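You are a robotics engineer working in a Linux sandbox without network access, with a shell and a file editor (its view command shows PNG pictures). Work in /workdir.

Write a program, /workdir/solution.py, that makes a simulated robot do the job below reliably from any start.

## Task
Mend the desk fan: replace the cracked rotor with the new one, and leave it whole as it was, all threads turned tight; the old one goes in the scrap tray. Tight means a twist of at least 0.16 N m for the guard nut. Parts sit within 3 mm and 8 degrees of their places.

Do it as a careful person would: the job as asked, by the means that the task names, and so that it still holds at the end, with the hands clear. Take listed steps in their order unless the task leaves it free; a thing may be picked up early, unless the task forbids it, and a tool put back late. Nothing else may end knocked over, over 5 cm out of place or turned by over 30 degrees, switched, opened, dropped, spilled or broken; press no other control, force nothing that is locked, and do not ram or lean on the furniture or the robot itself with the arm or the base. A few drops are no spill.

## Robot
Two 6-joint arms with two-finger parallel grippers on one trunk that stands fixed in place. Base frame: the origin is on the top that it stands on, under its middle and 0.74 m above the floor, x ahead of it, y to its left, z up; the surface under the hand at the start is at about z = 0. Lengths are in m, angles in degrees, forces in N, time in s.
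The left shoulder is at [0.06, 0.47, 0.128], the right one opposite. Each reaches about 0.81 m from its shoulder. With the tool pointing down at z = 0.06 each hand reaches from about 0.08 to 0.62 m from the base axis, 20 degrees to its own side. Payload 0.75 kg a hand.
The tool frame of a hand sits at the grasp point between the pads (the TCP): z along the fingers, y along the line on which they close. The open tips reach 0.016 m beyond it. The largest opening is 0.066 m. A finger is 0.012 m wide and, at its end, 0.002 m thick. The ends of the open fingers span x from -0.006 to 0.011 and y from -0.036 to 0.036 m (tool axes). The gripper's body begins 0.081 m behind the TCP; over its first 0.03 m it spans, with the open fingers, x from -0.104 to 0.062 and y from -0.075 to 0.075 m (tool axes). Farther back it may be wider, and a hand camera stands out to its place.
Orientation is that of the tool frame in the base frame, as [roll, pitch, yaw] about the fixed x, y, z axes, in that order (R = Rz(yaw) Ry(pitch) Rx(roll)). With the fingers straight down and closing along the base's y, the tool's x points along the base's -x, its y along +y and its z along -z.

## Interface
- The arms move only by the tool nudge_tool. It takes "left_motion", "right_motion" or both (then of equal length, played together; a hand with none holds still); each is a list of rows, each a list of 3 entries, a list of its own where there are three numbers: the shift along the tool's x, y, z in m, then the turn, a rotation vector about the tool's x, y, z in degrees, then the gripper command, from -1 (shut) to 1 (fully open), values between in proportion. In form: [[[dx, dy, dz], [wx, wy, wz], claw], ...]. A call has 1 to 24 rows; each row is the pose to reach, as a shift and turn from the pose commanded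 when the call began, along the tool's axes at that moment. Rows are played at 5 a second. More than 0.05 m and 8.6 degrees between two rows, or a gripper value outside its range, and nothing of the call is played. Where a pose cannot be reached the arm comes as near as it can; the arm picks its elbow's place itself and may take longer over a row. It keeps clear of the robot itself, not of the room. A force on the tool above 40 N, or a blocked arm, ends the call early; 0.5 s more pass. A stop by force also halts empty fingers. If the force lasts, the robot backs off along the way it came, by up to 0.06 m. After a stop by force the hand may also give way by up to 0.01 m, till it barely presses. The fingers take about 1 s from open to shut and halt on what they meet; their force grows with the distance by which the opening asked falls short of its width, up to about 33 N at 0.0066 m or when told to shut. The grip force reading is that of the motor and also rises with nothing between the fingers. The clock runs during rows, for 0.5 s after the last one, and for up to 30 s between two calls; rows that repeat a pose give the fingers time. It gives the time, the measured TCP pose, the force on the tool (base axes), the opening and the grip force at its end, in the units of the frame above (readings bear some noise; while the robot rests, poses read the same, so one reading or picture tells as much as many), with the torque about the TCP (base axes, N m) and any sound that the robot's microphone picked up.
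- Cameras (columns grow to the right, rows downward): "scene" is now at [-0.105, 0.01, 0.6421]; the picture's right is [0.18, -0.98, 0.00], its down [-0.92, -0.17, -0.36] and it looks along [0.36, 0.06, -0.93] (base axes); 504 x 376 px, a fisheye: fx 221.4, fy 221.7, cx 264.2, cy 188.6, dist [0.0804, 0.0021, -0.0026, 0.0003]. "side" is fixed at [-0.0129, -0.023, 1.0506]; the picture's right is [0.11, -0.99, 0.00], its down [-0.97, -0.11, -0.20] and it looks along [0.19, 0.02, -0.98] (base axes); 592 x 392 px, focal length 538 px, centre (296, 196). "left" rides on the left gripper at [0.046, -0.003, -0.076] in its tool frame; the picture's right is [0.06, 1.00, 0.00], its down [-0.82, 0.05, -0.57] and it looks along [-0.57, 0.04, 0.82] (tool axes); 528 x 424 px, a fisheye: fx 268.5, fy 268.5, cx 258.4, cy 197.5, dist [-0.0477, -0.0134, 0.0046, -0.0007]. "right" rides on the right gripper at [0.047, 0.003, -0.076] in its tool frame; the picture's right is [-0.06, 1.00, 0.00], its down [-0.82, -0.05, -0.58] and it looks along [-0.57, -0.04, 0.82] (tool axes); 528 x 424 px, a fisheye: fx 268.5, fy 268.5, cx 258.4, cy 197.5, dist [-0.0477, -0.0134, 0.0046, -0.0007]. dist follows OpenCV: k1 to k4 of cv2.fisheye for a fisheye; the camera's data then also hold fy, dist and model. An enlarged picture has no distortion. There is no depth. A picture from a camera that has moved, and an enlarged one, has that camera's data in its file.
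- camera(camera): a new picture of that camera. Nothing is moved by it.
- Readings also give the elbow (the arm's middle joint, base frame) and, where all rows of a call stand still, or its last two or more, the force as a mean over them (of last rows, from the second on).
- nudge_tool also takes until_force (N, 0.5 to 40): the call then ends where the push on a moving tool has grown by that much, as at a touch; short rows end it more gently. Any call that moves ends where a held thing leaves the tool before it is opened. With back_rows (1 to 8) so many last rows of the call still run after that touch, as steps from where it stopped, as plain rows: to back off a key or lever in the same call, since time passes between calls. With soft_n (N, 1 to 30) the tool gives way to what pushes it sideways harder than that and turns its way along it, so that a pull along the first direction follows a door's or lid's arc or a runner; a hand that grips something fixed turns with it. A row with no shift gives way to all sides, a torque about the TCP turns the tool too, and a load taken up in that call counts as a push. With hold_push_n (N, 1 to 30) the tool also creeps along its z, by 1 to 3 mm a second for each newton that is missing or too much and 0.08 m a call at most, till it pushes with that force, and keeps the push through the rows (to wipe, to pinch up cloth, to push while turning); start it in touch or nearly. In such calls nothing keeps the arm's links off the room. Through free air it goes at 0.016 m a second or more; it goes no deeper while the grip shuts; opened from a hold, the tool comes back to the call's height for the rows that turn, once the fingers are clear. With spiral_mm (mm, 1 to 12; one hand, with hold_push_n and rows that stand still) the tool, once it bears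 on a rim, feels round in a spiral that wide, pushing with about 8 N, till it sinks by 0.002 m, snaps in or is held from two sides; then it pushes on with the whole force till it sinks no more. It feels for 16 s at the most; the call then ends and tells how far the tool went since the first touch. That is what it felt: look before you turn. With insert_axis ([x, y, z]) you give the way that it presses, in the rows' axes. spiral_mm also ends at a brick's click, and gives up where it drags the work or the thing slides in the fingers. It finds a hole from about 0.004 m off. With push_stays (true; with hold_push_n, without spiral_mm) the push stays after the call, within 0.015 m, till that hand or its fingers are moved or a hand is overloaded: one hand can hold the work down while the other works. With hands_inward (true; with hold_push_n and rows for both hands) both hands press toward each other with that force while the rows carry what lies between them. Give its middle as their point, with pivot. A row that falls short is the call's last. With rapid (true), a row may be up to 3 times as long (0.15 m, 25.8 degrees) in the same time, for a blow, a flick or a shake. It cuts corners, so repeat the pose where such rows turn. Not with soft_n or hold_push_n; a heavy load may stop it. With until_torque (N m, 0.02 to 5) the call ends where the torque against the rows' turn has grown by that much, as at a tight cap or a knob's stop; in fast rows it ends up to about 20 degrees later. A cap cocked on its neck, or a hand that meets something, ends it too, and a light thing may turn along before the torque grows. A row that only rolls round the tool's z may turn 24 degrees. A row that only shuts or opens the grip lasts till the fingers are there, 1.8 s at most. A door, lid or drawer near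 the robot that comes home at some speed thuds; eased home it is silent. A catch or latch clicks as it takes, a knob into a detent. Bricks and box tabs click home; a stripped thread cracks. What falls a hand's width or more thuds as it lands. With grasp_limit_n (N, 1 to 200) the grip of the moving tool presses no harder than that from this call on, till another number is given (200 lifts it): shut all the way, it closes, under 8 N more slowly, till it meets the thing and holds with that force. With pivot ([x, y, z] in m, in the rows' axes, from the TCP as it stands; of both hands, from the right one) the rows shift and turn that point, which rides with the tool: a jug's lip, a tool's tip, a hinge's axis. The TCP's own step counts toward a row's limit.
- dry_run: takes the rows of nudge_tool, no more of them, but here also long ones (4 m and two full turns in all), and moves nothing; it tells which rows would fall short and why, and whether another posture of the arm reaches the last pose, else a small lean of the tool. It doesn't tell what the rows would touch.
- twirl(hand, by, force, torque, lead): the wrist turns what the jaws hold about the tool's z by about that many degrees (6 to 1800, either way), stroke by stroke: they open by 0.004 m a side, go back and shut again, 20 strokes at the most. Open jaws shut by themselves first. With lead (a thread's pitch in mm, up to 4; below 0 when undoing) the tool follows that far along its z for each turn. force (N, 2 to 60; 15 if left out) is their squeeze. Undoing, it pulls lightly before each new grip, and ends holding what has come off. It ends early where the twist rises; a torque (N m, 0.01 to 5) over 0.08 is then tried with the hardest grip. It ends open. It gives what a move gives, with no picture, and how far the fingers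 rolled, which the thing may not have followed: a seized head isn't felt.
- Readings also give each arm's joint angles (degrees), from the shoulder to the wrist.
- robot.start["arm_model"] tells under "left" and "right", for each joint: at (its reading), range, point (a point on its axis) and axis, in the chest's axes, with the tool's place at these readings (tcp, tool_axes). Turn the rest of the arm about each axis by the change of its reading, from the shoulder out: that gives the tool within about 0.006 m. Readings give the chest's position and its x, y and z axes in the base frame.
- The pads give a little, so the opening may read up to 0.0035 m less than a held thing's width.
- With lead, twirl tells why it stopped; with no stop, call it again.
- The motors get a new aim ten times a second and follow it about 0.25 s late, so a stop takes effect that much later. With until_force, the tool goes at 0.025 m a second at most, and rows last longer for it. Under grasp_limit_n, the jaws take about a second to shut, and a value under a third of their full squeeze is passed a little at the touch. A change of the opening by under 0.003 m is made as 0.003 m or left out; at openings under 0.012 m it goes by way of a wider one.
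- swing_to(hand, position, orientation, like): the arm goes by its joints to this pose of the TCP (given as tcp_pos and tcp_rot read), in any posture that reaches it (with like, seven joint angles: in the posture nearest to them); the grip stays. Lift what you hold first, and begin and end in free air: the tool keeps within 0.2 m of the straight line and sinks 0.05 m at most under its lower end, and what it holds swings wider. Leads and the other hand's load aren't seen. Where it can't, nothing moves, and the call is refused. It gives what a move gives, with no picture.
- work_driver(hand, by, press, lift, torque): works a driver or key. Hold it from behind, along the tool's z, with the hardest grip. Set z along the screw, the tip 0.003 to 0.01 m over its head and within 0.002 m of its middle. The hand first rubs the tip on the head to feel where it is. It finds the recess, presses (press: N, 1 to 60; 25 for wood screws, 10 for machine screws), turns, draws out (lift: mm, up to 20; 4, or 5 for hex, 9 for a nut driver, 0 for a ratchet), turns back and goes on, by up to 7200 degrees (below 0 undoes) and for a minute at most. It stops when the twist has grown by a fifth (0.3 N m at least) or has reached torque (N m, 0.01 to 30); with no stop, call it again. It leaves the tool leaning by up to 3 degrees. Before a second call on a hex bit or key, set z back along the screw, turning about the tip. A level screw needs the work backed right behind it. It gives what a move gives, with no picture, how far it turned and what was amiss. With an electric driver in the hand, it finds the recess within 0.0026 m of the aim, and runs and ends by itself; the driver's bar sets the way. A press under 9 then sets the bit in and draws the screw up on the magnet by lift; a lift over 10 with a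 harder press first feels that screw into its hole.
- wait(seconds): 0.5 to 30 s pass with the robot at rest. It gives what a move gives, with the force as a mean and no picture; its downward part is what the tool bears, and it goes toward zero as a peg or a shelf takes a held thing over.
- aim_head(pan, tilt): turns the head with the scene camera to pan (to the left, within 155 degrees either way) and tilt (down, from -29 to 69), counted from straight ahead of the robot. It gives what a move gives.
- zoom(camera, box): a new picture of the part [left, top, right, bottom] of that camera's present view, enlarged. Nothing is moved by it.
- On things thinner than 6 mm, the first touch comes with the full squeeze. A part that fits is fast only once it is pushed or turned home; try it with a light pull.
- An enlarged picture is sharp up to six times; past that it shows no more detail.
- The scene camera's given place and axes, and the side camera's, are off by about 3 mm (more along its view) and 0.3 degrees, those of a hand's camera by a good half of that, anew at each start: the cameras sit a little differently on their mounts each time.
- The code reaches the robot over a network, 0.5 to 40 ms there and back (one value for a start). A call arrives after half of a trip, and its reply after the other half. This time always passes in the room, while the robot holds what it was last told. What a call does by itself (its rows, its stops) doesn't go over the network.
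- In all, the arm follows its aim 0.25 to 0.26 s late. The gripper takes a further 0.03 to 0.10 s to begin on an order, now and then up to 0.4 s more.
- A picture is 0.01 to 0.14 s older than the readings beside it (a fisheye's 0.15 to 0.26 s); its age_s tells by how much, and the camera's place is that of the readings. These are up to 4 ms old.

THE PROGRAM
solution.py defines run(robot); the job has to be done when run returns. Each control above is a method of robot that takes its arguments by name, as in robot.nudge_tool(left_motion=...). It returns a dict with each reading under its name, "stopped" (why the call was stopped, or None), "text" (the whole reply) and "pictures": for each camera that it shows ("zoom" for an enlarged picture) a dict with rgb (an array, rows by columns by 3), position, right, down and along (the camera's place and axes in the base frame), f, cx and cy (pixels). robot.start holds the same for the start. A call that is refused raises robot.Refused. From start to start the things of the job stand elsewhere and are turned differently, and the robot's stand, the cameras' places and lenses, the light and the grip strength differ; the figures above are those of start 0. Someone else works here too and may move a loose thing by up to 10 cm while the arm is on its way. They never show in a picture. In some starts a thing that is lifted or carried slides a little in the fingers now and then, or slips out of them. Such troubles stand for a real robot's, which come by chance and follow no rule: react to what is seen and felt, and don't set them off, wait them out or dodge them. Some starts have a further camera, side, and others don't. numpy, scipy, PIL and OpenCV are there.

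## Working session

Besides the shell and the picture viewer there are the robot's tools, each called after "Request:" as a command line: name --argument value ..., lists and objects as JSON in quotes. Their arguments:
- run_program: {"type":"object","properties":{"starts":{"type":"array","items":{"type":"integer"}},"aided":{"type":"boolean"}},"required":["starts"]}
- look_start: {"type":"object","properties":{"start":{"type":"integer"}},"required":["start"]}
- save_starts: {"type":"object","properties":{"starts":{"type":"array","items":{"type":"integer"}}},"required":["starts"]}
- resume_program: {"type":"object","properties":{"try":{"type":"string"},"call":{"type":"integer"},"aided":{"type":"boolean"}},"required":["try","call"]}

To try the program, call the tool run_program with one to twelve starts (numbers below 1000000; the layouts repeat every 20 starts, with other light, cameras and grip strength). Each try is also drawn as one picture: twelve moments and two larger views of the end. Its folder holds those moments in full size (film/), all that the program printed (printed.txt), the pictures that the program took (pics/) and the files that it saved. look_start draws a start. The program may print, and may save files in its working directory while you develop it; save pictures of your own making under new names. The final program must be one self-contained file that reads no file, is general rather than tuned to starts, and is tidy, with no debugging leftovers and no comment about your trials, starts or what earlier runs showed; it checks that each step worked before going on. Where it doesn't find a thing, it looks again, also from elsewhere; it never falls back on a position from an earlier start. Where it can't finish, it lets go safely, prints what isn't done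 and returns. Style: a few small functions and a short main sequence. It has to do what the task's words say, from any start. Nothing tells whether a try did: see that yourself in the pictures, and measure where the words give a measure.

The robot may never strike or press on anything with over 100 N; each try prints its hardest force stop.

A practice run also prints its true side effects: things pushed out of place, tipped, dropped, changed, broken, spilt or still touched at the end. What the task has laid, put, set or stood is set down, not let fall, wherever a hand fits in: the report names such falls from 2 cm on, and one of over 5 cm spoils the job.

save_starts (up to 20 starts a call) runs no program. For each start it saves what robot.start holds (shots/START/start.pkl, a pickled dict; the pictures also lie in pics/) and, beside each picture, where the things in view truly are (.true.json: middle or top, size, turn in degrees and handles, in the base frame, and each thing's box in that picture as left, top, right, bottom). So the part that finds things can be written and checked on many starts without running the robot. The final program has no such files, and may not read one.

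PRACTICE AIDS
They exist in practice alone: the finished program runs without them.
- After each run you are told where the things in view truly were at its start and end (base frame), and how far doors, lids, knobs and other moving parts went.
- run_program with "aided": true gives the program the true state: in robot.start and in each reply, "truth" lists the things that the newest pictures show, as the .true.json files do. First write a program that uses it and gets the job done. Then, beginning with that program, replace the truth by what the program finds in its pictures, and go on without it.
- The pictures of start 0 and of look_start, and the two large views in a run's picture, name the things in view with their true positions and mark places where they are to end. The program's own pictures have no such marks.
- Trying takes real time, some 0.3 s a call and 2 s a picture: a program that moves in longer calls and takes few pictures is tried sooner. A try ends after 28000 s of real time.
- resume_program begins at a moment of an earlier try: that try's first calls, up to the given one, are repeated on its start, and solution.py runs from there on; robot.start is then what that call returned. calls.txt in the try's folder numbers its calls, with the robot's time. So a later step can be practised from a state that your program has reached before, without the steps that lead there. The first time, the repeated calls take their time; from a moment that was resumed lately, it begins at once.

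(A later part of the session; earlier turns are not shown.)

```bash
cd /workdir && cat src/5_steps.py; cat dev/hooks.py; cat dev/lg.sh
```

```text
# ---------------------------------------------------------------- Handling

SEATED = 90  # a nut that stops with more degrees than this to go has snagged
TIGHT = 0.27  # the twist to read on a nut: 0.16 N m, the wrist's friction and a margin
SEAT = pose(UP * -0.034)  # the rotor's pose in the fan's frame
FOOT = 0.06  # the radius of the fan's foot
FARTHEST = 0.54  # from its shoulder, of a hand that stands upright over the fan


def close_in(hand, part, T, goal, heights):
    """Brings the load, or the empty tool, down by these heights over goal, which is given in the part's frame.
    Gives the part's pose as measured on the way."""
    hand.travel(above(T @ goal, heights[0]))
    T = hand.measure(part, T, 0.025, 12, 0.012, 4)
    if part.period:
        T = hand.level_by(T)
    for height in heights[1:]:
        hand.settle(above(T @ goal, height), 0.0007 + height / 20)
        T = hand.measure(part, T)
    return T


def grasp_of(part, lean=0):
    """The tool's pose on a part, in that part's frame."""
    return pose(UP * (part.grip - 0.016)) @ hand_down(90, lean) @ pose((-0.002, 0, -0.016))


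def take(hand, part, T, grasp):
    hand.spread(part.width + 0.022)
    T = close_in(hand, part, T, grasp, (0.06, 0.02))
    hand.settle(T @ grasp)
    hand.shut(part.width)
    hand.carry(part, T)
    hand.lift(0.02)
    hand.check_load()


def pick_up(hand, part, T, lean=0):
    askew = hand.heading(T) - bearing(T[:, 1])
    rest = wrapped(askew, part.period or 1)
    take(hand, part, T @ spin(askew - rest), spin(0 if part is GUARD else rest) @ grasp_of(part, lean))


def set_down(hand, spot, holder=None):
    """Stands the load on spot. A part that is to hold it there is measured on the way."""
    T = hand.put[hand.load.name] = hand.facing(above(spot, hand.load.rest))
    hand.travel(above(T, 0.046))
    if holder:
        T[:2, 3] = hand.measure(holder, spot, 0.02, 6, 0.012, 4)[:2, 3]
        hand.settle(above(T, 0.046), 0.004)
    hand.check_load()
    hand.settle(above(T, 0.024), 0.004)
    hand.touch_down()
    log('  down', f1(offset(hand.at @ hand.held, T) * K6), hand.force)  #DEV
    hand.release()
    watch(hand, True)  #DEV


def fetch(bench, hand, part, seat, lean=0):
    """Picks up a part for its seat in the open fan, and gives the fan's pose. The part will hide the fan, so the
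    empty hand measures that first."""
    T = bench.find(part, hand.put.get(part.name))
    hand.spread(OPEN)
    fan = close_in(hand, HOUSING, bench.fan, seat @ grasp_of(part, lean), (0.06, 0.03))
    tilt = hand.tilt
    pick_up(hand, part, T, lean)
    hand.set_tilt(tilt)
    return fan


def clear_away(bench):
    """Lets go of the fan, stands what the hands carry on the mat, and parks them."""
    for hand in bench.hands:
        if hand.load and abs(hand.opening - hand.load.width) > 0.004:
            hand.unload()
        if hand.at[2, 3] < LOW and hand.load:
            hand.relax()
            hand.lift(0.03)
        elif hand.at[2, 3] < LOW:
            hand.release()
    bench.sync()
    for hand in bench.hands:
        if hand.load:
            set_down(hand, bench.free_spot(hand, NUT_ROOM if hand.load is NUT else GUARD_ROOM))
            hand.park()


def land(hand, part, T, goal, height, stalls):
    """Lowers the load from that height onto goal, anew if it is seen to rest aside or too high; gives the part's pose."""
    hand.heard = set()
    for aside in (0.0015, 0.0018, 0.0021, 0.0024):
        hand.settle(above(T @ goal, height + 0.003), 0.0012)
        T = hand.measure(part, T, rise=0.001, tilt=0.3)
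        hand.settle(above(T @ goal, height), 0.0007)
        for high in (0.0025, 0.0035, 0.0045):
            hand.touch_down(stalls)
            if 'snap' in hand.heard:
                return T
            hand.check_load()
            gap = (hand.at @ hand.held - T @ goal)[2, 3]
            log('  gap %.1f' % (gap * 1000))  #DEV
            if gap < high:
                T = hand.measure(part, above(T, gap - 0.0006), rise=0.0003, tilt=0.3)
                log('  misfit', f1((inv(T @ goal) @ hand.at @ hand.held)[:3, 3] * 1000), hand.force)  #DEV
                watch(hand, True)  #DEV
                if apart(hand.at @ hand.held, T @ goal) < aside:
                    return T
                break
    raise Trouble(f'the {hand.load.name} does not go on')


# ---------------------------------------------------------------- The fan's place

def slide_fan(bench, step):
    """Shifts and turns the covered fan by the guard's knob."""
    hand, grasp = bench.nearer_hand(bench.fan), grasp_of(GUARD)
    hand.spread(GUARD.width + 0.022)
    hand.settle(close_in(hand, bench.outline(), bench.fan, grasp, (0.06, 0.02)) @ grasp)
    hand.shut(GUARD.width)
    end = moved(hand.at, step)
    for _ in range(2):
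        hand.follow([moved(hand.aim, offset(end, hand.at) * [1, 1, 0, 0, 0, 1])], 0.004)
        log('  slid', f1(step * K6), f1(offset(hand.at, end) * K6), hand.force)  #DEV
        watch(hand, True)  #DEV
    hand.release()
    bench.find_fan()


def draw_near(bench):
    """Slides the fan as little as need be, if a hand could not stand upright on a stud or on the knob."""
    def beyond(fan):
        return max(bench.nearer_hand(fan).reach(fan), *(bench.hand_at(x).reach(fan @ pose((x, 0, 0))) for x in (-STUD, STUD))) - FARTHEST
    if beyond(bench.fan) > 0:
        steps = [np.array([0.007 * x, 0.007 * y, 0, 0, 0, 4 * a]) for x, y, a in product(range(-4, 5), repeat=3)]
        slide_fan(bench, min(steps, key=lambda s: 5 * max(beyond(moved(bench.fan, s)), -0.015) + norm([*s[:2], s[5] / 600])))


def put_back(bench):
    """Slides the fan back toward where it stood, if the work has moved it much."""
    step = offset(bench.home, bench.fan)
    if norm(step[:2]) > 0.025 or abs(step[5]) > 15:
        slide_fan(bench, 0.7 * step)
    bench.park()


# ---------------------------------------------------------------- The nuts
# A lug's frame is the fan's, moved to the stud.

def lift_off(bench, hand, x, lug):
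    """Lifts the nut in the fingers and carries it; but if the fan is seen to hang on, puts it back."""
    part, start, aim = behind(about(bench.outline([-x]), x), pose(UP * 0.016), 0.016), hand.at, hand.aim
    lug = pose((*start[:2, 3], lug[2, 3]), lug[:3, :3])
    hand.lift(0.026)
    view, rise = hand.look(), (hand.at - start)[2, 3]
    tipped = pose((*hand.at[:2, 3], lug[2, 3] + rise), lug[:3, :3] @ turn([0, -np.sign(x) * np.degrees(rise / (STUD + FOOT)), 0]))
    standing, hanging = (fit(view, part, T, 0.01, 18, 0.004, 3)[1] for T in (lug, tipped))
    log('  behind', 'standing %.2f hanging %.2f' % (standing, hanging))  #DEV
    watch(hand, True)  #DEV
    if hanging > max(standing, FAIR):
        hand.follow([aim], 0.004)
        raise Trouble('the nut is still on its thread')
    hand.carry(NUT, hand.at @ inv(pose(UP * NUT.grip) @ hand_down(0)))
    bench.on_fan.remove(x)


def reach_nut(bench, hand, x):
    """Brings the open fingers round the nut on the stud at x; gives the pose of its lug."""
    grasp = pose(UP * (NUT.grip + bench.height(x))) @ hand_down(90)
    hand.spread(NUT.width + 0.02)
    lug = close_in(hand, about(bench.outline(), x), bench.fan @ pose((x, 0, 0)), grasp, (0.06, 0.025))
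    hand.settle(lug @ grasp, 0.003)
    return lug


def stroke(hand, degrees, rate=22, **options):
    """Centres on the nut, takes it with the wrist wound back, and turns it; above 0 does it up. Gives the turn made.
    Undoing, it pulls lightly, or the rising nut would rock the fan and walk it over the mat."""
    hand.relax()
    hand.spread(NUT.width + 0.013)
    nut = hand.at[:3, 3] - UP * NUT.grip
    hand.follow([hand.raised(hand.aim, 2.5)])
    hand.roll((140 if degrees > 0 else -WOUND) - degrees - hand.wound)
    nut = hand.measure(NUT, pose(nut) @ spin(bearing(hand.at[:, 0])), 0.008)
    hand.settle(above(nut, NUT.grip) @ hand_down(180) @ pose(-ROLL_AXIS))
    hand.shut(NUT.width)
    if degrees < 0:
        hand.follow([hand.pushing(hand.aim, 6 * UP)])
    start = hand.wound
    hand.roll(degrees, rate, PITCH, **options)
    log('  stroke', '%.0f' % degrees, 'j7', hand.wound, 'twist %.2f' % hand.twist, f1(hand.at[:3, 3] * 1000), hand.opening, hand.force)  #DEV
    return hand.wound - start


def tighten(hand):
    """Turns on by small steps; whether the twist has come up to TIGHT."""
    for _ in range(15):
        hand.roll(2)
        log('  tighten', hand.wound, 'twist %.2f' % hand.twist, hand.opening)  #DEV
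        if hand.twist > TIGHT:
            return True
    return False


def remove_nut(bench, x):
    hand = bench.hand_at(x)
    if x in bench.on_fan:
        draw_near(bench)
        spot = bench.free_spot(hand, NUT_ROOM)
        lug = reach_nut(bench, hand, x)
        for goal in np.arange(THREAD + 140, bench.undone[x] + 20, -2 * WOUND)[::-1]:
            bench.undone[x] -= stroke(hand, bench.undone[x] - goal)
        bench.undone[x] = THREAD - 40
        lift_off(bench, hand, x, lug)
        set_down(hand, spot)
    bench.find(NUT, hand.put.get('nut'))


def start_nut(bench, hand, x):
    """Sets the nut on its stud and gives it its first turn."""
    pick_up(hand, NUT, bench.find(NUT, hand.put.get('nut')))
    part, lug, tip = about(bench.outline(), x), bench.fan @ pose((x, 0, 0)), pose(UP * 0.006)
    across = hand.heading(lug) - bearing(lug[:, 1])
    lug = close_in(hand, part, lug, inv(lug) @ hand.facing(lug @ tip, [across]), (0.06, 0.03, 0.015))
    tip = inv(lug) @ hand.facing(lug @ tip, [-WOUND])
    hand.roll(-WOUND - hand.wound)
    lug = land(hand, part, lug, tip, 0.005, 1)
    hand.follow([hand.pushing(hand.aim, -2 * UP)], 0.003)
    centre = hand.held[:3, 3]
    hand.unload()
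    bench.on_fan.add(x)
    bench.undone[x] = THREAD - 2 * WOUND
    hand.roll(WOUND - hand.wound, 8, PITCH, centre)
    return lug


def fit_nut(bench, x):
    draw_near(bench)
    hand = bench.hand_at(x)
    lug = (reach_nut if x in bench.on_fan else start_nut)(bench, hand, x)
    while (turned := stroke(hand, 280, 12, until_torque=0.14)) > 270:
        bench.undone[x] -= turned
        if bench.undone[x] < -THREAD / 2:
            bench.undone[x] = 0
            lift_off(bench, hand, x, lug)
            raise Trouble('the nut has missed its thread')
    bench.undone[x] -= turned
    tight = bench.undone[x] < SEATED and tighten(hand)
    log('  undone', bench.undone[x])  #DEV
    hand.release()
    watch(hand, True)  #DEV
    if bench.undone[x] > SEATED and turned < 140:
        bench.find_fan()
        remove_nut(bench, x)
    if not tight:
        raise Trouble('the nut does not get tight on its seat')


# ---------------------------------------------------------------- The guard

def remove_guard(bench):
    if 'guard' in bench.on_fan:
        draw_near(bench)
    hand = bench.nearer_hand(bench.fan)
    if 'guard' in bench.on_fan:
        spot = bench.free_spot(hand, GUARD_ROOM)
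        try:
            take(hand, GUARD, bench.fan, grasp_of(GUARD))
        finally:
            if hand.load:
                bench.on_fan.remove('guard')
        set_down(hand, spot)
    bench.find(GUARD, hand.put.get('guard'))


def fit_guard(bench):
    if 'guard' in bench.on_fan:
        remove_guard(bench)
        bench.find_fan()
    hand = bench.nearer_hand(bench.fan)
    fan = fetch(bench, hand, GUARD, np.eye(4))
    hand.travel(above(fan, 0.05))
    hand.check_load()
    for _ in range(4):
        hand.settle(above(fan, 0.03), 0.001)
        fan = hand.measure(HOUSING, fan, 0.004, 0, 0.001, 0.3)
        hand.settle(above(fan, 0.015), 0.0007)
        hand.touch_down()
        hand.check_load()
        log('  rel', f1(offset(hand.at @ hand.held, fan) * K6), hand.force)  #DEV
        if (hand.at @ hand.held - fan)[2, 3] < 0.007:
            break
    else:
        raise Trouble('the guard stands on its studs')
    hand.release()
    bench.on_fan.add('guard')
    guard = inv(fan) @ hand.measure(GUARD, fan, 0.01, 6, 0.01, 4)
    log('  rel', f1(offset(guard, np.eye(4)) * K6))  #DEV
    watch(hand, True)  #DEV
    if guard[2, 3] > 0.004 or tilt_of(guard) > 2:
        raise Trouble('the guard is not down over its studs')


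# ---------------------------------------------------------------- The rotors

def pulling_grasps(bench):
    """The right hand's grasp on the housing's wall, clear of the lugs and the switch, and the left hand's on the hub."""
    wall, hub = pose((0.0725, -0.009, -0.019)) @ hand_down(90, -40) @ pose(-UP * 0.016), SEAT @ spin(-32) @ grasp_of(OLD_ROTOR, 25)
    pairs = [(spin(a) @ wall, spin(a) @ hub) for a in (-60, 30, -40, -120) if abs(wrapped(bearing(bench.fan[:, 0]) + a + 138)) < 48]
    return min(pairs, key=lambda pair: sum(hand.lean_for(above(bench.fan @ T, 0.02))**2 for hand, T in zip((bench.right, bench.left), pair)))


def pull_rotor(bench):
    """The right hand pinches the housing's wall and bears down while the left draws the rotor off its shaft."""
    holder, puller = bench.right, bench.left
    wall, hub = pulling_grasps(bench)
    holder.spread(OPEN)
    fan = close_in(holder, HOUSING, bench.fan, wall, (0.06, 0.03))
    holder.spread(0.016)
    holder.settle(fan @ wall, 0.0015)
    holder.shut(0.004)
    watch(holder, True)  #DEV
    puller.spread(OLD_ROTOR.width + 0.02)
    fan = close_in(puller, HOUSING, bench.fan, hub, (0.07, 0.03))
    rotor = puller.measure(OLD_ROTOR, fan @ SEAT, 0.002, 60, 0.001, 0.5)
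    puller.settle(fan @ hub)
    puller.shut(OLD_ROTOR.width)
    start, hold, pull, puller.heard = puller.at, holder.aim, puller.pushing(puller.aim, puller.force * [1, 1, 0]), set()
    for force in range(8, 50, 3):
        play({holder: [holder.pushing(hold, -min(force + 4, 17) * UP)] * 2, puller: [puller.pushing(pull, force * UP)] * 2})
        log('  pull', force, f1(offset(puller.at, start) * K6), puller.force, '|', f1(offset(holder.at, hold) * K6), holder.force)  #DEV
        if 'pop' in puller.heard or (puller.at - start)[2, 3] > 0.015:
            break
    if 'pop' not in puller.heard:
        play({holder: [hold] * 3, puller: [pull] * 3})
        raise Trouble('the rotor does not come off')
    puller.carry(OLD_ROTOR, puller.at @ inv(start) @ rotor)
    bench.on_fan.remove('cracked rotor')
    puller.follow([above(pull, 0.03)], 0.01)
    log('  popped', f1(offset(puller.at, start) * K6), puller.force)  #DEV
    holder.release()
    holder.follow([holder.aim @ pose(-UP * 0.04)])
    puller.lift(start[2, 3] + 0.055 - puller.at[2, 3])
    puller.check_load()


def scrap_rotor(bench):
    hand, tray = bench.left, bench.find(TRAY)
    if 'cracked rotor' in bench.on_fan:
        pull_rotor(bench)
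    elif apart(bench.find(OLD_ROTOR), tray) > 0.03:
        pick_up(hand, OLD_ROTOR, bench.find(OLD_ROTOR))
    if hand.load:
        set_down(hand, tray, TRAY)
    if apart(bench.find(OLD_ROTOR, tray), bench.find(TRAY)) > 0.03:
        raise Trouble('the cracked rotor is not in the tray')


def press_home(hand):
    start = hand.aim
    for force in range(3, 33, 3):
        if 'snap' in hand.heard:
            return
        hand.follow([hand.pushing(start, -force * UP)], 0.004)
        log('  press', force, f1(offset(hand.at, start) * K6), hand.force)  #DEV
    raise Trouble('the rotor does not snap home')


def fit_rotor(bench):
    hand = bench.right
    if 'new rotor' in bench.on_fan:
        return
    seat = SEAT @ spin(hand.heading(bench.fan) - bearing(bench.fan[:, 1]))
    fan = fetch(bench, hand, NEW_ROTOR, seat, np.clip(150 * (hand.reach(bench.fan) - 0.5), 0, 20))
    seat = inv(fan) @ hand.facing(fan @ SEAT)
    hand.travel(above(fan @ seat, 0.06))
    hand.check_load()
    hand.settle(above(fan @ seat, 0.04), 0.002)
    fan = hand.measure(HOUSING, fan, rise=0.002, tilt=0.5)
    try:
        land(hand, HOUSING, fan, seat, 0.023, 2)
        press_home(hand)
    finally:
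        if 'snap' in hand.heard:
            hand.unload()
            bench.on_fan.add('new rotor')
    hand.release()
    watch(hand, True)  #DEV


# ---------------------------------------------------------------- The job

STEPS = (('taking the right nut off', remove_nut, STUD), ('taking the left nut off', remove_nut, -STUD),
         ('taking the guard off', remove_guard), ('scrapping the cracked rotor', scrap_rotor),
         ('fitting the new rotor', fit_rotor), ('fitting the guard', fit_guard),
         ('doing up the right nut', fit_nut, STUD), ('doing up the left nut', fit_nut, -STUD),
         ('leaving the fan in its place', put_back))


def works(bench, name, action, *details):
    try:
        action(bench, *details)
        return True
    except (Trouble, bench.robot.Refused) as trouble:
        print(f'Trouble in {name}: {trouble}')
        log('TROUBLE', name, trouble)  #DEV
        return False


def attempt(bench, name, step, *details):
    """Tries a step up to five times, each time with free hands and a new look at the fan."""
    for _ in range(5):
        if works(bench, name, Bench.find_fan) and works(bench, name, step, *details):
            return True
        any(works(bench, 'clearing away', clear_away) for _ in range(3))
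    return False


def run(robot):
    bench = Bench(robot)
    first = restore(bench)  #DEV
    for done, step in enumerate(STEPS):
        if done < first: continue  #DEV
        snapshot(bench, done, step[0])  #DEV
        if not attempt(bench, *step):
            print('Not done:', ', '.join(name for name, *_ in STEPS[done:]))
            return
    print('The fan is mended.')
DEBUG = {}
K6 = np.array([1000, 1000, 1000, 1, 1, 1])
np.set_printoptions(precision=4, suppress=True, linewidth=200)
FITS = []
QUIET = False
TAPE = None
RESUME = None
STOP_AT = 99
def f1(x): return '[' + ' '.join('%.1f' % v for v in x) + ']'
def log(*a):
    if not QUIET: print('%4d %4.0f' % (TAPE.n, TAPE.time) if TAPE else '', *a, **({'file': TAPE.log, 'flush': True} if TAPE and TAPE.live else {}))
def overlay(view, dbg, text):
    im = np.clip(view.rgb, 0, 255).astype(np.uint8)
    im = cv2.resize(im, None, fx=2, fy=2, interpolation=cv2.INTER_CUBIC)
    if 'uv' in dbg:
        for uv, n, s, m, st in zip(dbg['uv'], dbg['n'], dbg['shift'], dbg['miss'], dbg['strength']):
            q = (uv + n * (s - m) + .5) * 2 - .5
            cv2.circle(im, (int(round(q[0])), int(round(q[1]))), 2, (0, 255, 0) if abs(m) < 1 and st > .25 else (255, 0, 0), -1)
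    cv2.putText(im, text, (5, 30), 0, 1, (255, 0, 255), 2)
    return im
def log_fit(view, part, guess, fits, spread):
    import os
    T, q = max(fits, key=lambda f: f[1].sum() - ((f[0] - guess)[2, 3] / spread[2])**2); q = q.mean(); DEBUG.clear()
    refine(view, T, part.edges, spread, T, (2,))
    n = TAPE.n if TAPE else 0
    if TAPE and TAPE.live:
        os.makedirs('fits', exist_ok=True)
        cv2.imwrite('fits/%04d_%s.jpg' % (n, part.name.replace(' ', '')), overlay(view, DEBUG, '%d %s %.2f' % (n, part.name, q))[..., ::-1])
    else:
        FITS.append((n, part, view, dict(DEBUG), guess, T, q))
    true = ''
    names = {'fan': 'desk fan', 'guard': 'fan guard', 'nut': 'guard nut'}
    c = [t for t in (TAPE.truth if TAPE else []) if t['name'] == names.get(part.name, part.name) and 'centre' in t]
    if c:
        t = min(c, key=lambda t: norm(np.array(t['centre']) - T[:3, 3]))
        true = 'TRUE %s y%s t%s' % (f1(np.array(t['centre']) * 1000), t.get('yaw'), t.get('tilt'))
    log('  fit', part.name, view.hand.side[0] if view.hand else 'S', 'q %.2f' % q, 'n', len(DEBUG.get('uv', [])), 'd', f1(offset(T, guess) * K6), 'sd', f1(DEBUG.get('sd', np.zeros(6)) * K6), 'at', f1(T[:3, 3] * 1000), 'y%.0f t%.1f' % (bearing(T[:, 0]), tilt_of(T)), true)
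PLAIN = ('left_', 'right_', 'chest', 'head', 'time_s', 'left joints', 'right joints', 'stops so far')
def packed(reply):
    r = dict(reply)
    r['pictures'] = {k: dict(p, rgb=cv2.imencode('.png', np.ascontiguousarray(p['rgb']))[1]) for k, p in (reply.get('pictures') or {}).items()}
    return r
def unpacked(r):
    return dict(r, pictures={k: dict(p, rgb=cv2.imdecode(p['rgb'], 1)) for k, p in r['pictures'].items()})
class Tape:
    live = True
    def __init__(self, robot):
        import pickle
        self.robot, self.Refused, self.n, self.time, self.truth = robot, robot.Refused, 0, 0, []
        self.file, self.log = open('tape.pkl', 'wb'), open('log.txt', 'w')
        self.start = robot.start; self.aided = 'truth' in robot.start
        if RESUME:
            self.start = unpacked(pickle.load(open(f'/workdir/runs/{RESUME[0]}/tape.pkl', 'rb')))
        pickle.dump(packed(self.start), self.file)
    def __getattr__(self, name):
        import pickle
        def call(**kw):
            reply = getattr(self.robot, name)(**kw)
            self.n += 1; self.time = reply.get('time_s') or self.time
            if reply.get('pictures'): self.truth = reply.get('truth') or []
            pickle.dump((self.n, name, kw, packed(reply)), self.file); self.file.flush()
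            extra = [l for l in reply['text'].split('\n') if l and not l.startswith(PLAIN)]
            if extra and name not in ('camera', 'zoom'): log('  !!', name, extra)
            return reply
        return call
WATCH = False
def watch(hand, always=False):
    if (WATCH or always) and TAPE.aided:
        TAPE.camera(camera=hand.side)
        log('    true', [(t['name'][-5:], t['centre'], t['yaw'], t['tilt']) for t in TAPE.truth if 'centre' in t and 'goal' not in t['name'] and (t['name'] == 'desk fan' or norm(np.array(t['centre']) - hand.at[:3, 3]) < .08)])
KEEP = ('robot', 'other', 'hands', 'left', 'right', 'load')
def snapshot(bench, done, name):
    import pickle
    if done >= STOP_AT: raise SystemExit
    log('==== step', done, name)
    if TAPE.live: pickle.dump((TAPE.n, [{k: v for k, v in vars(o).items() if k not in KEEP} for o in (bench, *bench.hands)]), open(f'state{done}.pkl', 'wb'))
def restore(bench):
    import pickle
    if not RESUME: return 0
    TAPE.n, states = pickle.load(open(f'/workdir/runs/{RESUME[0]}/state{RESUME[1]}.pkl', 'rb'))
    for o, s in zip((bench, *bench.hands), states): vars(o).update(s)
    return RESUME[1]
_run = run
def run(robot):
    global TAPE
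    TAPE = Tape(robot)
    try:
        _run(TAPE)
    except SystemExit:
        pass
    except Exception:
        import traceback; log(traceback.format_exc()); print('CRASH', TAPE.n, traceback.format_exc().strip().split('\n')[-1][:200])
        for c in ('scene', 'left', 'right'): TAPE.camera(camera=c)
def camera_pose(picture):
    axes = np.array([picture['right'], picture['down'], picture['along']]).T
    return pose(picture['position'], Rotation.from_matrix(axes).as_matrix())
#!/bin/bash
# lg.sh RUN [first step]: compact log
sed -n "/==== step ${2:-0}/,\$p" /workdir/runs/$1/log.txt | grep -v '^  File\|^    [a-z~^]\|^Traceback' | sed 's/ sd \[[^]]*\]//' | cut -c1-${3:-200}
```

```bash
cd /workdir && cat runs/052_start4/printed.txt | cut -c1-250; dev/lg.sh 052_start4 0 210 | grep -v 'stroke\|settle' | head -120
```

```text
Trouble in doing up the right nut: the nut is not where it was
Trouble in doing up the right nut: the nut is not where it was
Trouble in doing up the right nut: the nut is not where it was
Trouble in doing up the right nut: the nut is not where it was
Trouble in doing up the right nut: the nut is not where it was
Not done: doing up the right nut, doing up the left nut, leaving the fan in its place
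   0    0 ==== step 0 taking the right nut off
   7   12   fit fan S q 0.88 n 318 d [7.4 -4.3 -2.7 -0.1 0.4 13.9] at [346.4 -36.3 96.3] y-76 t0.4 TRUE [343.0 -41.0 53.0] y-76.0 t0
   9   15   free ahead 0.285
   9   15   spot [141.0 -131.0 0.0] margin 0.010
   9   15   spot [339.0 -368.0 0.0] margin 0.010
  12   21   fit fan r q 0.90 n 230 d [3.0 -10.9 -2.6 -3.3 -1.9 6.0] at [371.1 -134.6 96.4] y-70 t3.8 TRUE [343.0 -41.0 53.0] y-76.0 t0
  12   21   tilt right [-3.6 1.0 0.0]
  15   27   fit fan r q 0.80 n 134 d [-1.2 -0.5 1.4 -0.3 0.2 0.1] at [366.9 -130.5 97.4] y-70 t0.4 TRUE [343.0 -41.0 53.0] y-76.0 t0
  21   34   fit nut r q 0.96 n 45 d [1.5 3.0 2.3 -0.0 -0.0 -0.0] at [368.1 -128.7 97.5] y68 t0.0 TRUE [364.0 -129.0 106.0] y-76.0 t0
  30   49   fit nut r q 0.98 n 43 d [1.0 1.4 3.2 -0.0 0.0 -0.0] at [368.5 -128.6 98.8] y64 t0.0 TRUE [364.0 -129.0 107.0] y-109.0 t0
  40   66   fit nut r q 0.98 n 43 d [-0.3 1.5 1.9 0.0 -0.0 -0.0] at [370.3 -128.5 99.2] y64 t0.0 TRUE [366.0 -129.0 108.0] y-136.0 t0
  51   85   fit nut r q 0.98 n 47 d [0.2 0.0 1.2 -0.0 -0.0 -0.0] at [371.7 -128.9 100.0] y64 t0.0 TRUE [368.0 -129.0 109.0] y-165.0 t0
  60  100   fit nut r q 0.98 n 42 d [-1.1 -0.3 0.3 0.0 -0.0 -0.0] at [372.0 -129.8 101.1] y63 t0.0 TRUE [368.0 -129.0 110.0] y167.0 t0
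  70  117   fit nut r q 0.91 n 43 d [1.2 1.3 0.7 -0.0 -0.0 -0.0] at [372.9 -129.0 101.8] y63 t0.0 TRUE [369.0 -129.0 111.0] y138.0 t0
  79  132   fit nut r q 0.96 n 45 d [0.8 0.5 0.7 -0.0 -0.0 -0.0] at [374.1 -128.6 103.2] y64 t0.0 TRUE [370.0 -129.0 112.0] y109.0 t0
  86  143   fit fan r q 0.76 n 102 d [0.1 0.5 -0.2 0.1 -0.3 3.2] at [375.3 -129.0 97.2] y-67 t0.2 TRUE [345.0 -43.0 53.0] y-73.0 t0
  86  143   fit fan r q 0.56 n 89 d [6.6 1.4 -0.3 2.6 -0.9 5.2] at [381.1 -128.1 124.1] y-65 t8.7 TRUE [345.0 -43.0 53.0] y-73.0 t0
  86  143   behind standing 0.76 hanging 0.56
  87  143     true [('k fan', [0.345, -0.043, 0.053], -73.0, 0), ('d nut', [0.371, -0.128, 0.143], 81.0, 4)]
  90  153   fit nut r q 1.00 n 25 d [0.0 -0.3 0.5 0.0 -0.0 -0.0] at [340.2 -368.5 46.5] y20 t0.3 TRUE [339.0 -366.0 54.0] y-117.0 t1
  92  156     sink [4.1] [338.9 -367.9 43.0] [-3.6 -1.9  2.5]
  93  157     sink [3.7] [337.1 -367.8 39.3] [-4.1 -2.6  2.4]
  94  158     sink [3.3] [336.2 -367.9 36.0] [-3.9 -1.2  3.4]
  95  159     sink [2.6] [336.1 -367.9 33.4] [-2.  -0.2  4.4]
  96  160     sink [4.9] [337.3 -367.4 28.5] [1.  0.3 7.1]
  97  161     sink [4.2] [336.7 -368.0 24.3] [1.3 0.4 6.3]
  98  162     sink [2.4] [337.7 -367.9 21.9] [-0.4  0.6 13.2]
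  99  163     sink [0.8] [337.6 -367.7 21.1] [ 0.6  0.1 25. ]
  99  163   down [-2.1 -0.1 -0.9 -0.3 1.9 -0.0] [ 0.6  0.1 25. ]
 105  168     true [('k fan', [0.345, -0.043, 0.053], -73.0, 0), ('d nut', [0.336, -0.366, 0.008], -119.0, 0)]
 109  172   fit nut S q 1.00 n 48 d [-0.7 7.9 1.6 -0.0 -0.0 -0.0] at [338.3 -360.1 1.6] y20 t0.0 TRUE [336.0 -366.0 8.0] y-119.0 t0
 109  172 ==== step 1 taking the left nut off
 114  175   fit fan S q 0.89 n 284 d [1.9 -1.5 -2.1 -0.2 0.4 3.3] at [348.3 -37.8 96.9] y-73 t0.5 TRUE [345.0 -43.0 53.0] y-73.0 t0
 116  178   free ahead 0.285
 116  178   spot [141.0 -131.0 0.0] margin 0.010
 116  178   spot [372.0 187.0 0.0] margin 0.010
 120  186   fit fan l q 0.80 n 134 d [-4.7 -8.1 0.6 -0.7 0.1 1.0] at [316.9 40.1 99.6] y-72 t0.7 TRUE [345.0 -43.0 53.0] y-73.0 t0
 120  186   tilt left [-0.5 -0.5 0.0]
 127  200   fit fan l q 0.81 n 122 d [-0.9 -0.6 0.5 -0.3 0.4 0.2] at [316.2 40.5 99.9] y-72 t0.4 TRUE [345.0 -43.0 53.0] y-73.0 t0
 133  208   fit nut l q 0.98 n 45 d [1.7 0.5 0.7 -0.0 0.0 -0.0] at [318.9 39.8 99.7] y-40 t0.0 TRUE [320.0 44.0 106.0] y-73.0 t0
 143  226   fit nut l q 0.98 n 45 d [0.2 0.8 -0.6 -0.0 0.0 0.0] at [319.1 40.9 100.5] y-45 t0.0 TRUE [320.0 44.0 107.0] y-106.0 t0
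 152  241   fit nut l q 1.00 n 43 d [0.8 -1.0 -0.3 0.0 -0.0 0.0] at [319.0 40.9 101.0] y-45 t0.0 TRUE [321.0 44.0 108.0] y-135.0 t0
 161  257   fit nut l q 0.98 n 44 d [0.4 0.1 0.6 -0.0 0.0 -0.0] at [319.2 42.7 102.4] y-45 t0.0 TRUE [320.0 46.0 109.0] y-163.0 t0
 170  272   fit nut l q 0.98 n 44 d [0.4 -1.6 -0.3 -0.0 0.0 -0.0] at [320.1 42.3 102.7] y-45 t0.0 TRUE [321.0 46.0 110.0] y170.0 t0
 179  287   fit nut l q 0.98 n 42 d [0.0 -1.0 2.4 0.0 -0.0 -0.0] at [319.7 42.7 104.2] y-44 t0.0 TRUE [321.0 46.0 111.0] y144.0 t0
 188  303   fit nut l q 1.00 n 45 d [0.4 -1.9 0.8 0.0 -0.0 -0.0] at [322.4 43.0 105.2] y-44 t0.0 TRUE [324.0 47.0 112.0] y118.0 t0
 196  315   fit fan l q 0.94 n 93 d [3.4 1.4 -0.2 -0.0 -0.1 -5.1] at [326.7 44.8 99.7] y-77 t0.4 TRUE [347.0 -39.0 53.0] y-76.0 t0
 196  315   fit fan l q 0.59 n 92 d [1.0 -2.8 -11.9 3.0 2.1 -2.3] at [324.2 40.5 116.1] y-74 t14.2 TRUE [347.0 -39.0 53.0] y-76.0 t0
 196  315   behind standing 0.94 hanging 0.59
 197  315     true [('k fan', [0.347, -0.039, 0.053], -76.0, 0), ('d nut', [0.326, 0.045, 0.145], 91.0, 4)]
 200  325   fit nut l q 1.00 n 27 d [-0.6 1.1 0.4 -0.0 -0.0 -0.0] at [370.7 189.8 45.0] y-42 t0.2 TRUE [373.0 191.0 52.0] y-59.0 t1
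 202  328     sink [3.2] [372.7 187.2 42.4] [-0.5  1.5  4.2]
 203  329     sink [4.3] [372.2 187.6 38.1] [-3.3  2.9  2.8]
 204  330     sink [3.7] [371.3 188.3 34.4] [-4.2  3.3  3.3]
 205  331     sink [3.5] [372.1 187.8 30.9] [-1.8  0.9  3.6]
 206  332     sink [3.3] [372.7 187.1 27.6] [ 1.4 -1.1  5.4]
 207  333     sink [3.5] [372.9 186.8 24.1] [ 2.2 -1.7  4.9]
 208  334     sink [2.0] [372.1 187.1 22.1] [ 2.7 -1.2 13.3]
 209  334     sink [-0.1] [373.2 186.4 22.2] [ 5.5 -3.4 18. ]
 209  334   down [0.3 0.7 0.2 0.5 0.8 -0.4] [ 5.5 -3.4 18. ]
 216  341     true [('k fan', [0.347, -0.039, 0.053], -76.0, 0), ('d nut', [0.374, 0.189, 0.008], -60.0, 0)]
 220  346   fit nut S q 1.00 n 48 d [0.2 5.5 1.4 0.0 -0.0 -0.0] at [372.2 192.5 1.4] y-42 t0.0 TRUE [374.0 189.0 8.0] y-60.0 t0
 220  346 ==== step 2 taking the guard off
 225  349   fit fan S q 0.89 n 246 d [2.4 3.0 -3.1 -0.1 0.3 -2.6] at [350.7 -34.8 95.9] y-75 t0.3 TRUE [347.0 -39.0 53.0] y-76.0 t0
 227  352   free ahead 0.288
 227  352   spot [144.0 -128.0 0.0] margin 0.012
 231  359   fit guard r q 0.88 n 183 d [0.1 -5.1 -2.3 -0.1 0.3 5.4] at [350.8 -39.9 96.7] y-70 t0.4 TRUE [347.0 -40.0 104.0] y-76.0 t0
 231  359   tilt right [-3.4 1.3 0.0]
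 235  366   fit guard r q 0.93 n 162 d [-0.4 -1.0 -0.6 0.0 -0.0 0.5] at [350.8 -40.7 96.1] y-70 t0.0 TRUE [347.0 -40.0 104.0] y-76.0 t0
 240  373   fit guard r q 0.92 n 126 d [-0.7 -0.6 0.8 0.1 0.1 0.3] at [349.8 -40.3 120.9] y-69 t2.8 TRUE [346.0 -40.0 128.0] y-76.0 t3
 243  379   fit guard r q 0.90 n 125 d [0.2 0.1 0.0 -0.0 -0.0 -0.1] at [142.6 -129.3 53.2] y-14 t0.3 TRUE [135.0 -128.0 59.0] y-21.0 t1
 245  382     sink [5.0] [143.3 -127.1 45.4] [-1.  -4.9  2. ]
 246  383     sink [3.2] [143.1 -127.6 42.2] [-1.  -3.9  1.7]
 247  384     sink [6.1] [142.8 -129.1 36.1] [-2.1 -7.1  0.9]
 248  385     sink [2.6] [142.6 -129.3 33.5] [-0.6 -5.1  3.4]
 249  386     sink [2.8] [142.9 -127.5 30.7] [0.2 0.6 6.1]
 250  387     sink [3.6] [143.0 -127.1 27.1] [0.5 2.  5.1]
 251  388     sink [3.6] [143.0 -126.5 23.5] [0.  1.  6.5]
 252  388     sink [1.7] [142.9 -125.2 21.8] [ 0.5 -0.6 10.8]
 253  389     sink [1.3] [143.4 -124.9 20.5] [ 1.1  1.7 22.1]
 253  389   down [-1.0 -0.2 -2.1 -1.2 0.2 -0.0] [ 1.1  1.7 22.1]
 260  396     true [('k fan', [0.347, -0.039, 0.053], -76.0, 0), ('guard', [0.136, -0.127, 0.009], -21.0, 0)]
 265  404   fit guard S q 0.80 n 246 d [-5.9 4.5 0.6 0.2 0.7 -7.6] at [138.1 -123.5 4.6] y-21 t0.7 TRUE [136.0 -127.0 9.0] y-21.0 t0
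 265  404 ==== step 3 scrapping the cracked rotor
 270  407   fit fan S q 0.99 n 201 d [0.8 0.5 -4.7 -0.2 0.0 -0.1] at [351.6 -34.3 94.3] y-75 t0.2 TRUE [347.0 -39.0 53.0] y-76.0 t0
 273  410   fit scrap tray S q 0.93 n 80 d [-1.4 -2.7 -2.7 1.2 0.8 -17.9] at [196.6 223.3 -2.7] y-108 t1.5 TRUE [194.0 219.0 15.0] y-109.0 t0
 277  420   fit fan r q 0.82 n 191 d [-9.6 1.4 -6.0 2.5 -1.6 6.2] at [341.9 -32.9 93.0] y-69 t3.0 TRUE [347.0 -39.0 53.0] y-76.0 t0
 277  420   tilt right [-3.3 -1.7 0.0]
 279  423   fit fan r q 0.88 n 178 d [-2.0 -0.1 1.1 0.2 -0.0 0.3] at [338.3 -35.6 90.6] y-69 t0.2 TRUE [347.0 -39.0 53.0] y-76.0 t0
 283  428     true [('k fan', [0.347, -0.037, 0.053], -74.0, 0), ('rotor', [0.346, -0.039, 0.078], -74.0, 0)]
 287  436   fit fan l q 0.85 n 152 d [-6.2 -5.2 0.8 -0.4 0.4 3.2] at [345.3 -39.5 99.8] y-72 t0.6 TRUE [347.0 -37.0 53.0] y-74.0 t0
 287  436   tilt left [-1.1 -0.7 0.0]
 289  439   fit fan l q 0.83 n 140 d [-0.3 -0.0 0.3 -0.1 0.0 0.0] at [345.5 -39.1 100.0] y-72 t0.1 TRUE [347.0 -37.0 53.0] y-74.0 t0
 290  439   fit cracked rotor l q 0.77 n 77 d [0.1 -0.3 0.1 0.1 -0.1 -10.2] at [345.6 -39.4 66.1] y-82 t0.1 TRUE [346.0 -39.0 78.0] y-74.0 t0
 294  446   pull 8 [0.0 0.2 0.0 -0.0 -0.0 0.1] [ -3.7   4.4 -11. ] | [0.7 -2.0 -2.4 -0.3 0.3 -0.5] [ 4.7 -0.4 26.5]
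 295  447   pull 11 [-0.2 0.3 0.1 0.2 0.1 0.0] [-11.   14.5 -18.2] | [0.6 -2.0 -2.4 -0.2 0.3 -0.3] [ 1.  -4.9 30.1]
 296  448   !! nudge_tool ['heard: pop']
 296  448   pull 14 [0.8 -0.8 4.7 -0.3 0.2 -0.1] [-4.2  5.2 -8.9] | [0.7 -1.9 -2.4 -0.4 0.4 -0.5] [-6.2 -8.9 30.1]
 297  449   popped [-0.8 2.8 13.3 1.6 1.1 -0.3] [-4.3  6.  -5.5]
 308  461   fit cracked rotor l q 0.74 n 69 d [0.4 -0.9 0.3 -3.3 -1.2 0.2] at [344.4 -36.7 125.5] y-82 t5.8 TRUE [344.0 -36.0 137.0] y-73.0 t5
 310  466   fit cracked rotor l q 0.84 n 68 d [0.1 -0.1 0.0 0.3 0.0 0.1] at [193.9 226.8 47.1] y-114 t4.6 TRUE [192.0 227.0 60.0] y-105.0 t4
 310  466   fit scrap tray l q 1.00 n 19 d [0.2 -0.1 1.3 0.7 -0.2 1.0] at [196.8 223.2 1.3] y-107 t0.8 TRUE [194.0 219.0 15.0] y-109.0 t0
 311  466   fit cracked rotor l q 0.84 n 68 d [-0.0 0.0 -0.0 0.0 0.0 -0.0] at [193.8 226.9 47.1] y-114 t4.6 TRUE [192.0 227.0 60.0] y-105.0 t4
 314  472     sink [3.8] [196.6 229.4 54.1] [-1.   3.6  3.7]
 315  473     sink [3.4] [196.2 230.7 50.7] [-2.6  2.9  2.2]
 316  474     sink [4.2] [195.4 232.2 46.5] [-4.   4.8 -0.5]
 317  475     sink [3.0] [196.2 231.3 43.5] [-0.3  2.1  5.4]
 318  476     sink [3.4] [197.4 230.4 40.1] [ 2.7 -1.2  7.2]
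 319  477     sink [0.8] [198.0 229.4 39.3] [ 0.8 -0.3 13. ]
 320  478     sink [0.8] [199.0 227.5 38.5] [ 0.6  4.1 24. ]
 320  478   down [0.7 0.2 4.4 1.2 0.8 -0.1] [ 0.6  4.1 24. ]
 326  484     true [('k fan', [0.347, -0.037, 0.053], -73.0, 0), ('rotor', [0.195, 0.224, 0.018], -105.0, 0), (' tray', [0.194, 0.219, 0.015], -109.0, 0)]
 333  499   fit cracked rotor S q 0.85 n 120 d [4.3 8.1 -2.8 -0.3 0.2 -7.5] at [200.9 231.3 -2.8] y-115 t0.4 TRUE [195.0 224.0 18.0] y-105.0 t0
 336  500   fit scrap tray S q 0.95 n 80 d [-1.4 5.6 -2.3 1.3 0.8 -18.0] at [196.6 222.6 -2.3] y-108 t1.5 TRUE [194.0 219.0 15.0] y-109.0 t0
 336  500 ==== step 4 fitting the new rotor
 341  504   fit fan S q 1.00 n 201 d [-0.7 2.1 -4.3 -0.2 0.0 2.3] at [350.9 -32.2 94.7] y-73 t0.2 TRUE [347.0 -37.0 53.0] y-73.0 t0
 344  507   fit new rotor S q 0.99 n 116 d [4.8 -1.9 -4.3 0.2 0.1 -43.9] at [211.8 -318.9 -4.3] y-134 t0.2 TRUE [203.0 -321.0 14.0] y-124.0 t0
 347  514   fit fan r q 0.89 n 157 d [-0.7 -8.1 -6.4 -3.3 1.2 5.9] at [350.2 -40.3 92.6] y-67 t3.6 TRUE [347.0 -37.0 53.0] y-73.0 t0
 347  514   tilt right [-4.3 1.7 0.0]
 349  517   fit fan r q 0.99 n 141 d [-0.3 -0.4 4.1 0.7 0.0 0.3] at [351.0 -37.1 96.3] y-67 t0.7 TRUE [347.0 -37.0 53.0] y-73.0 t0
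```

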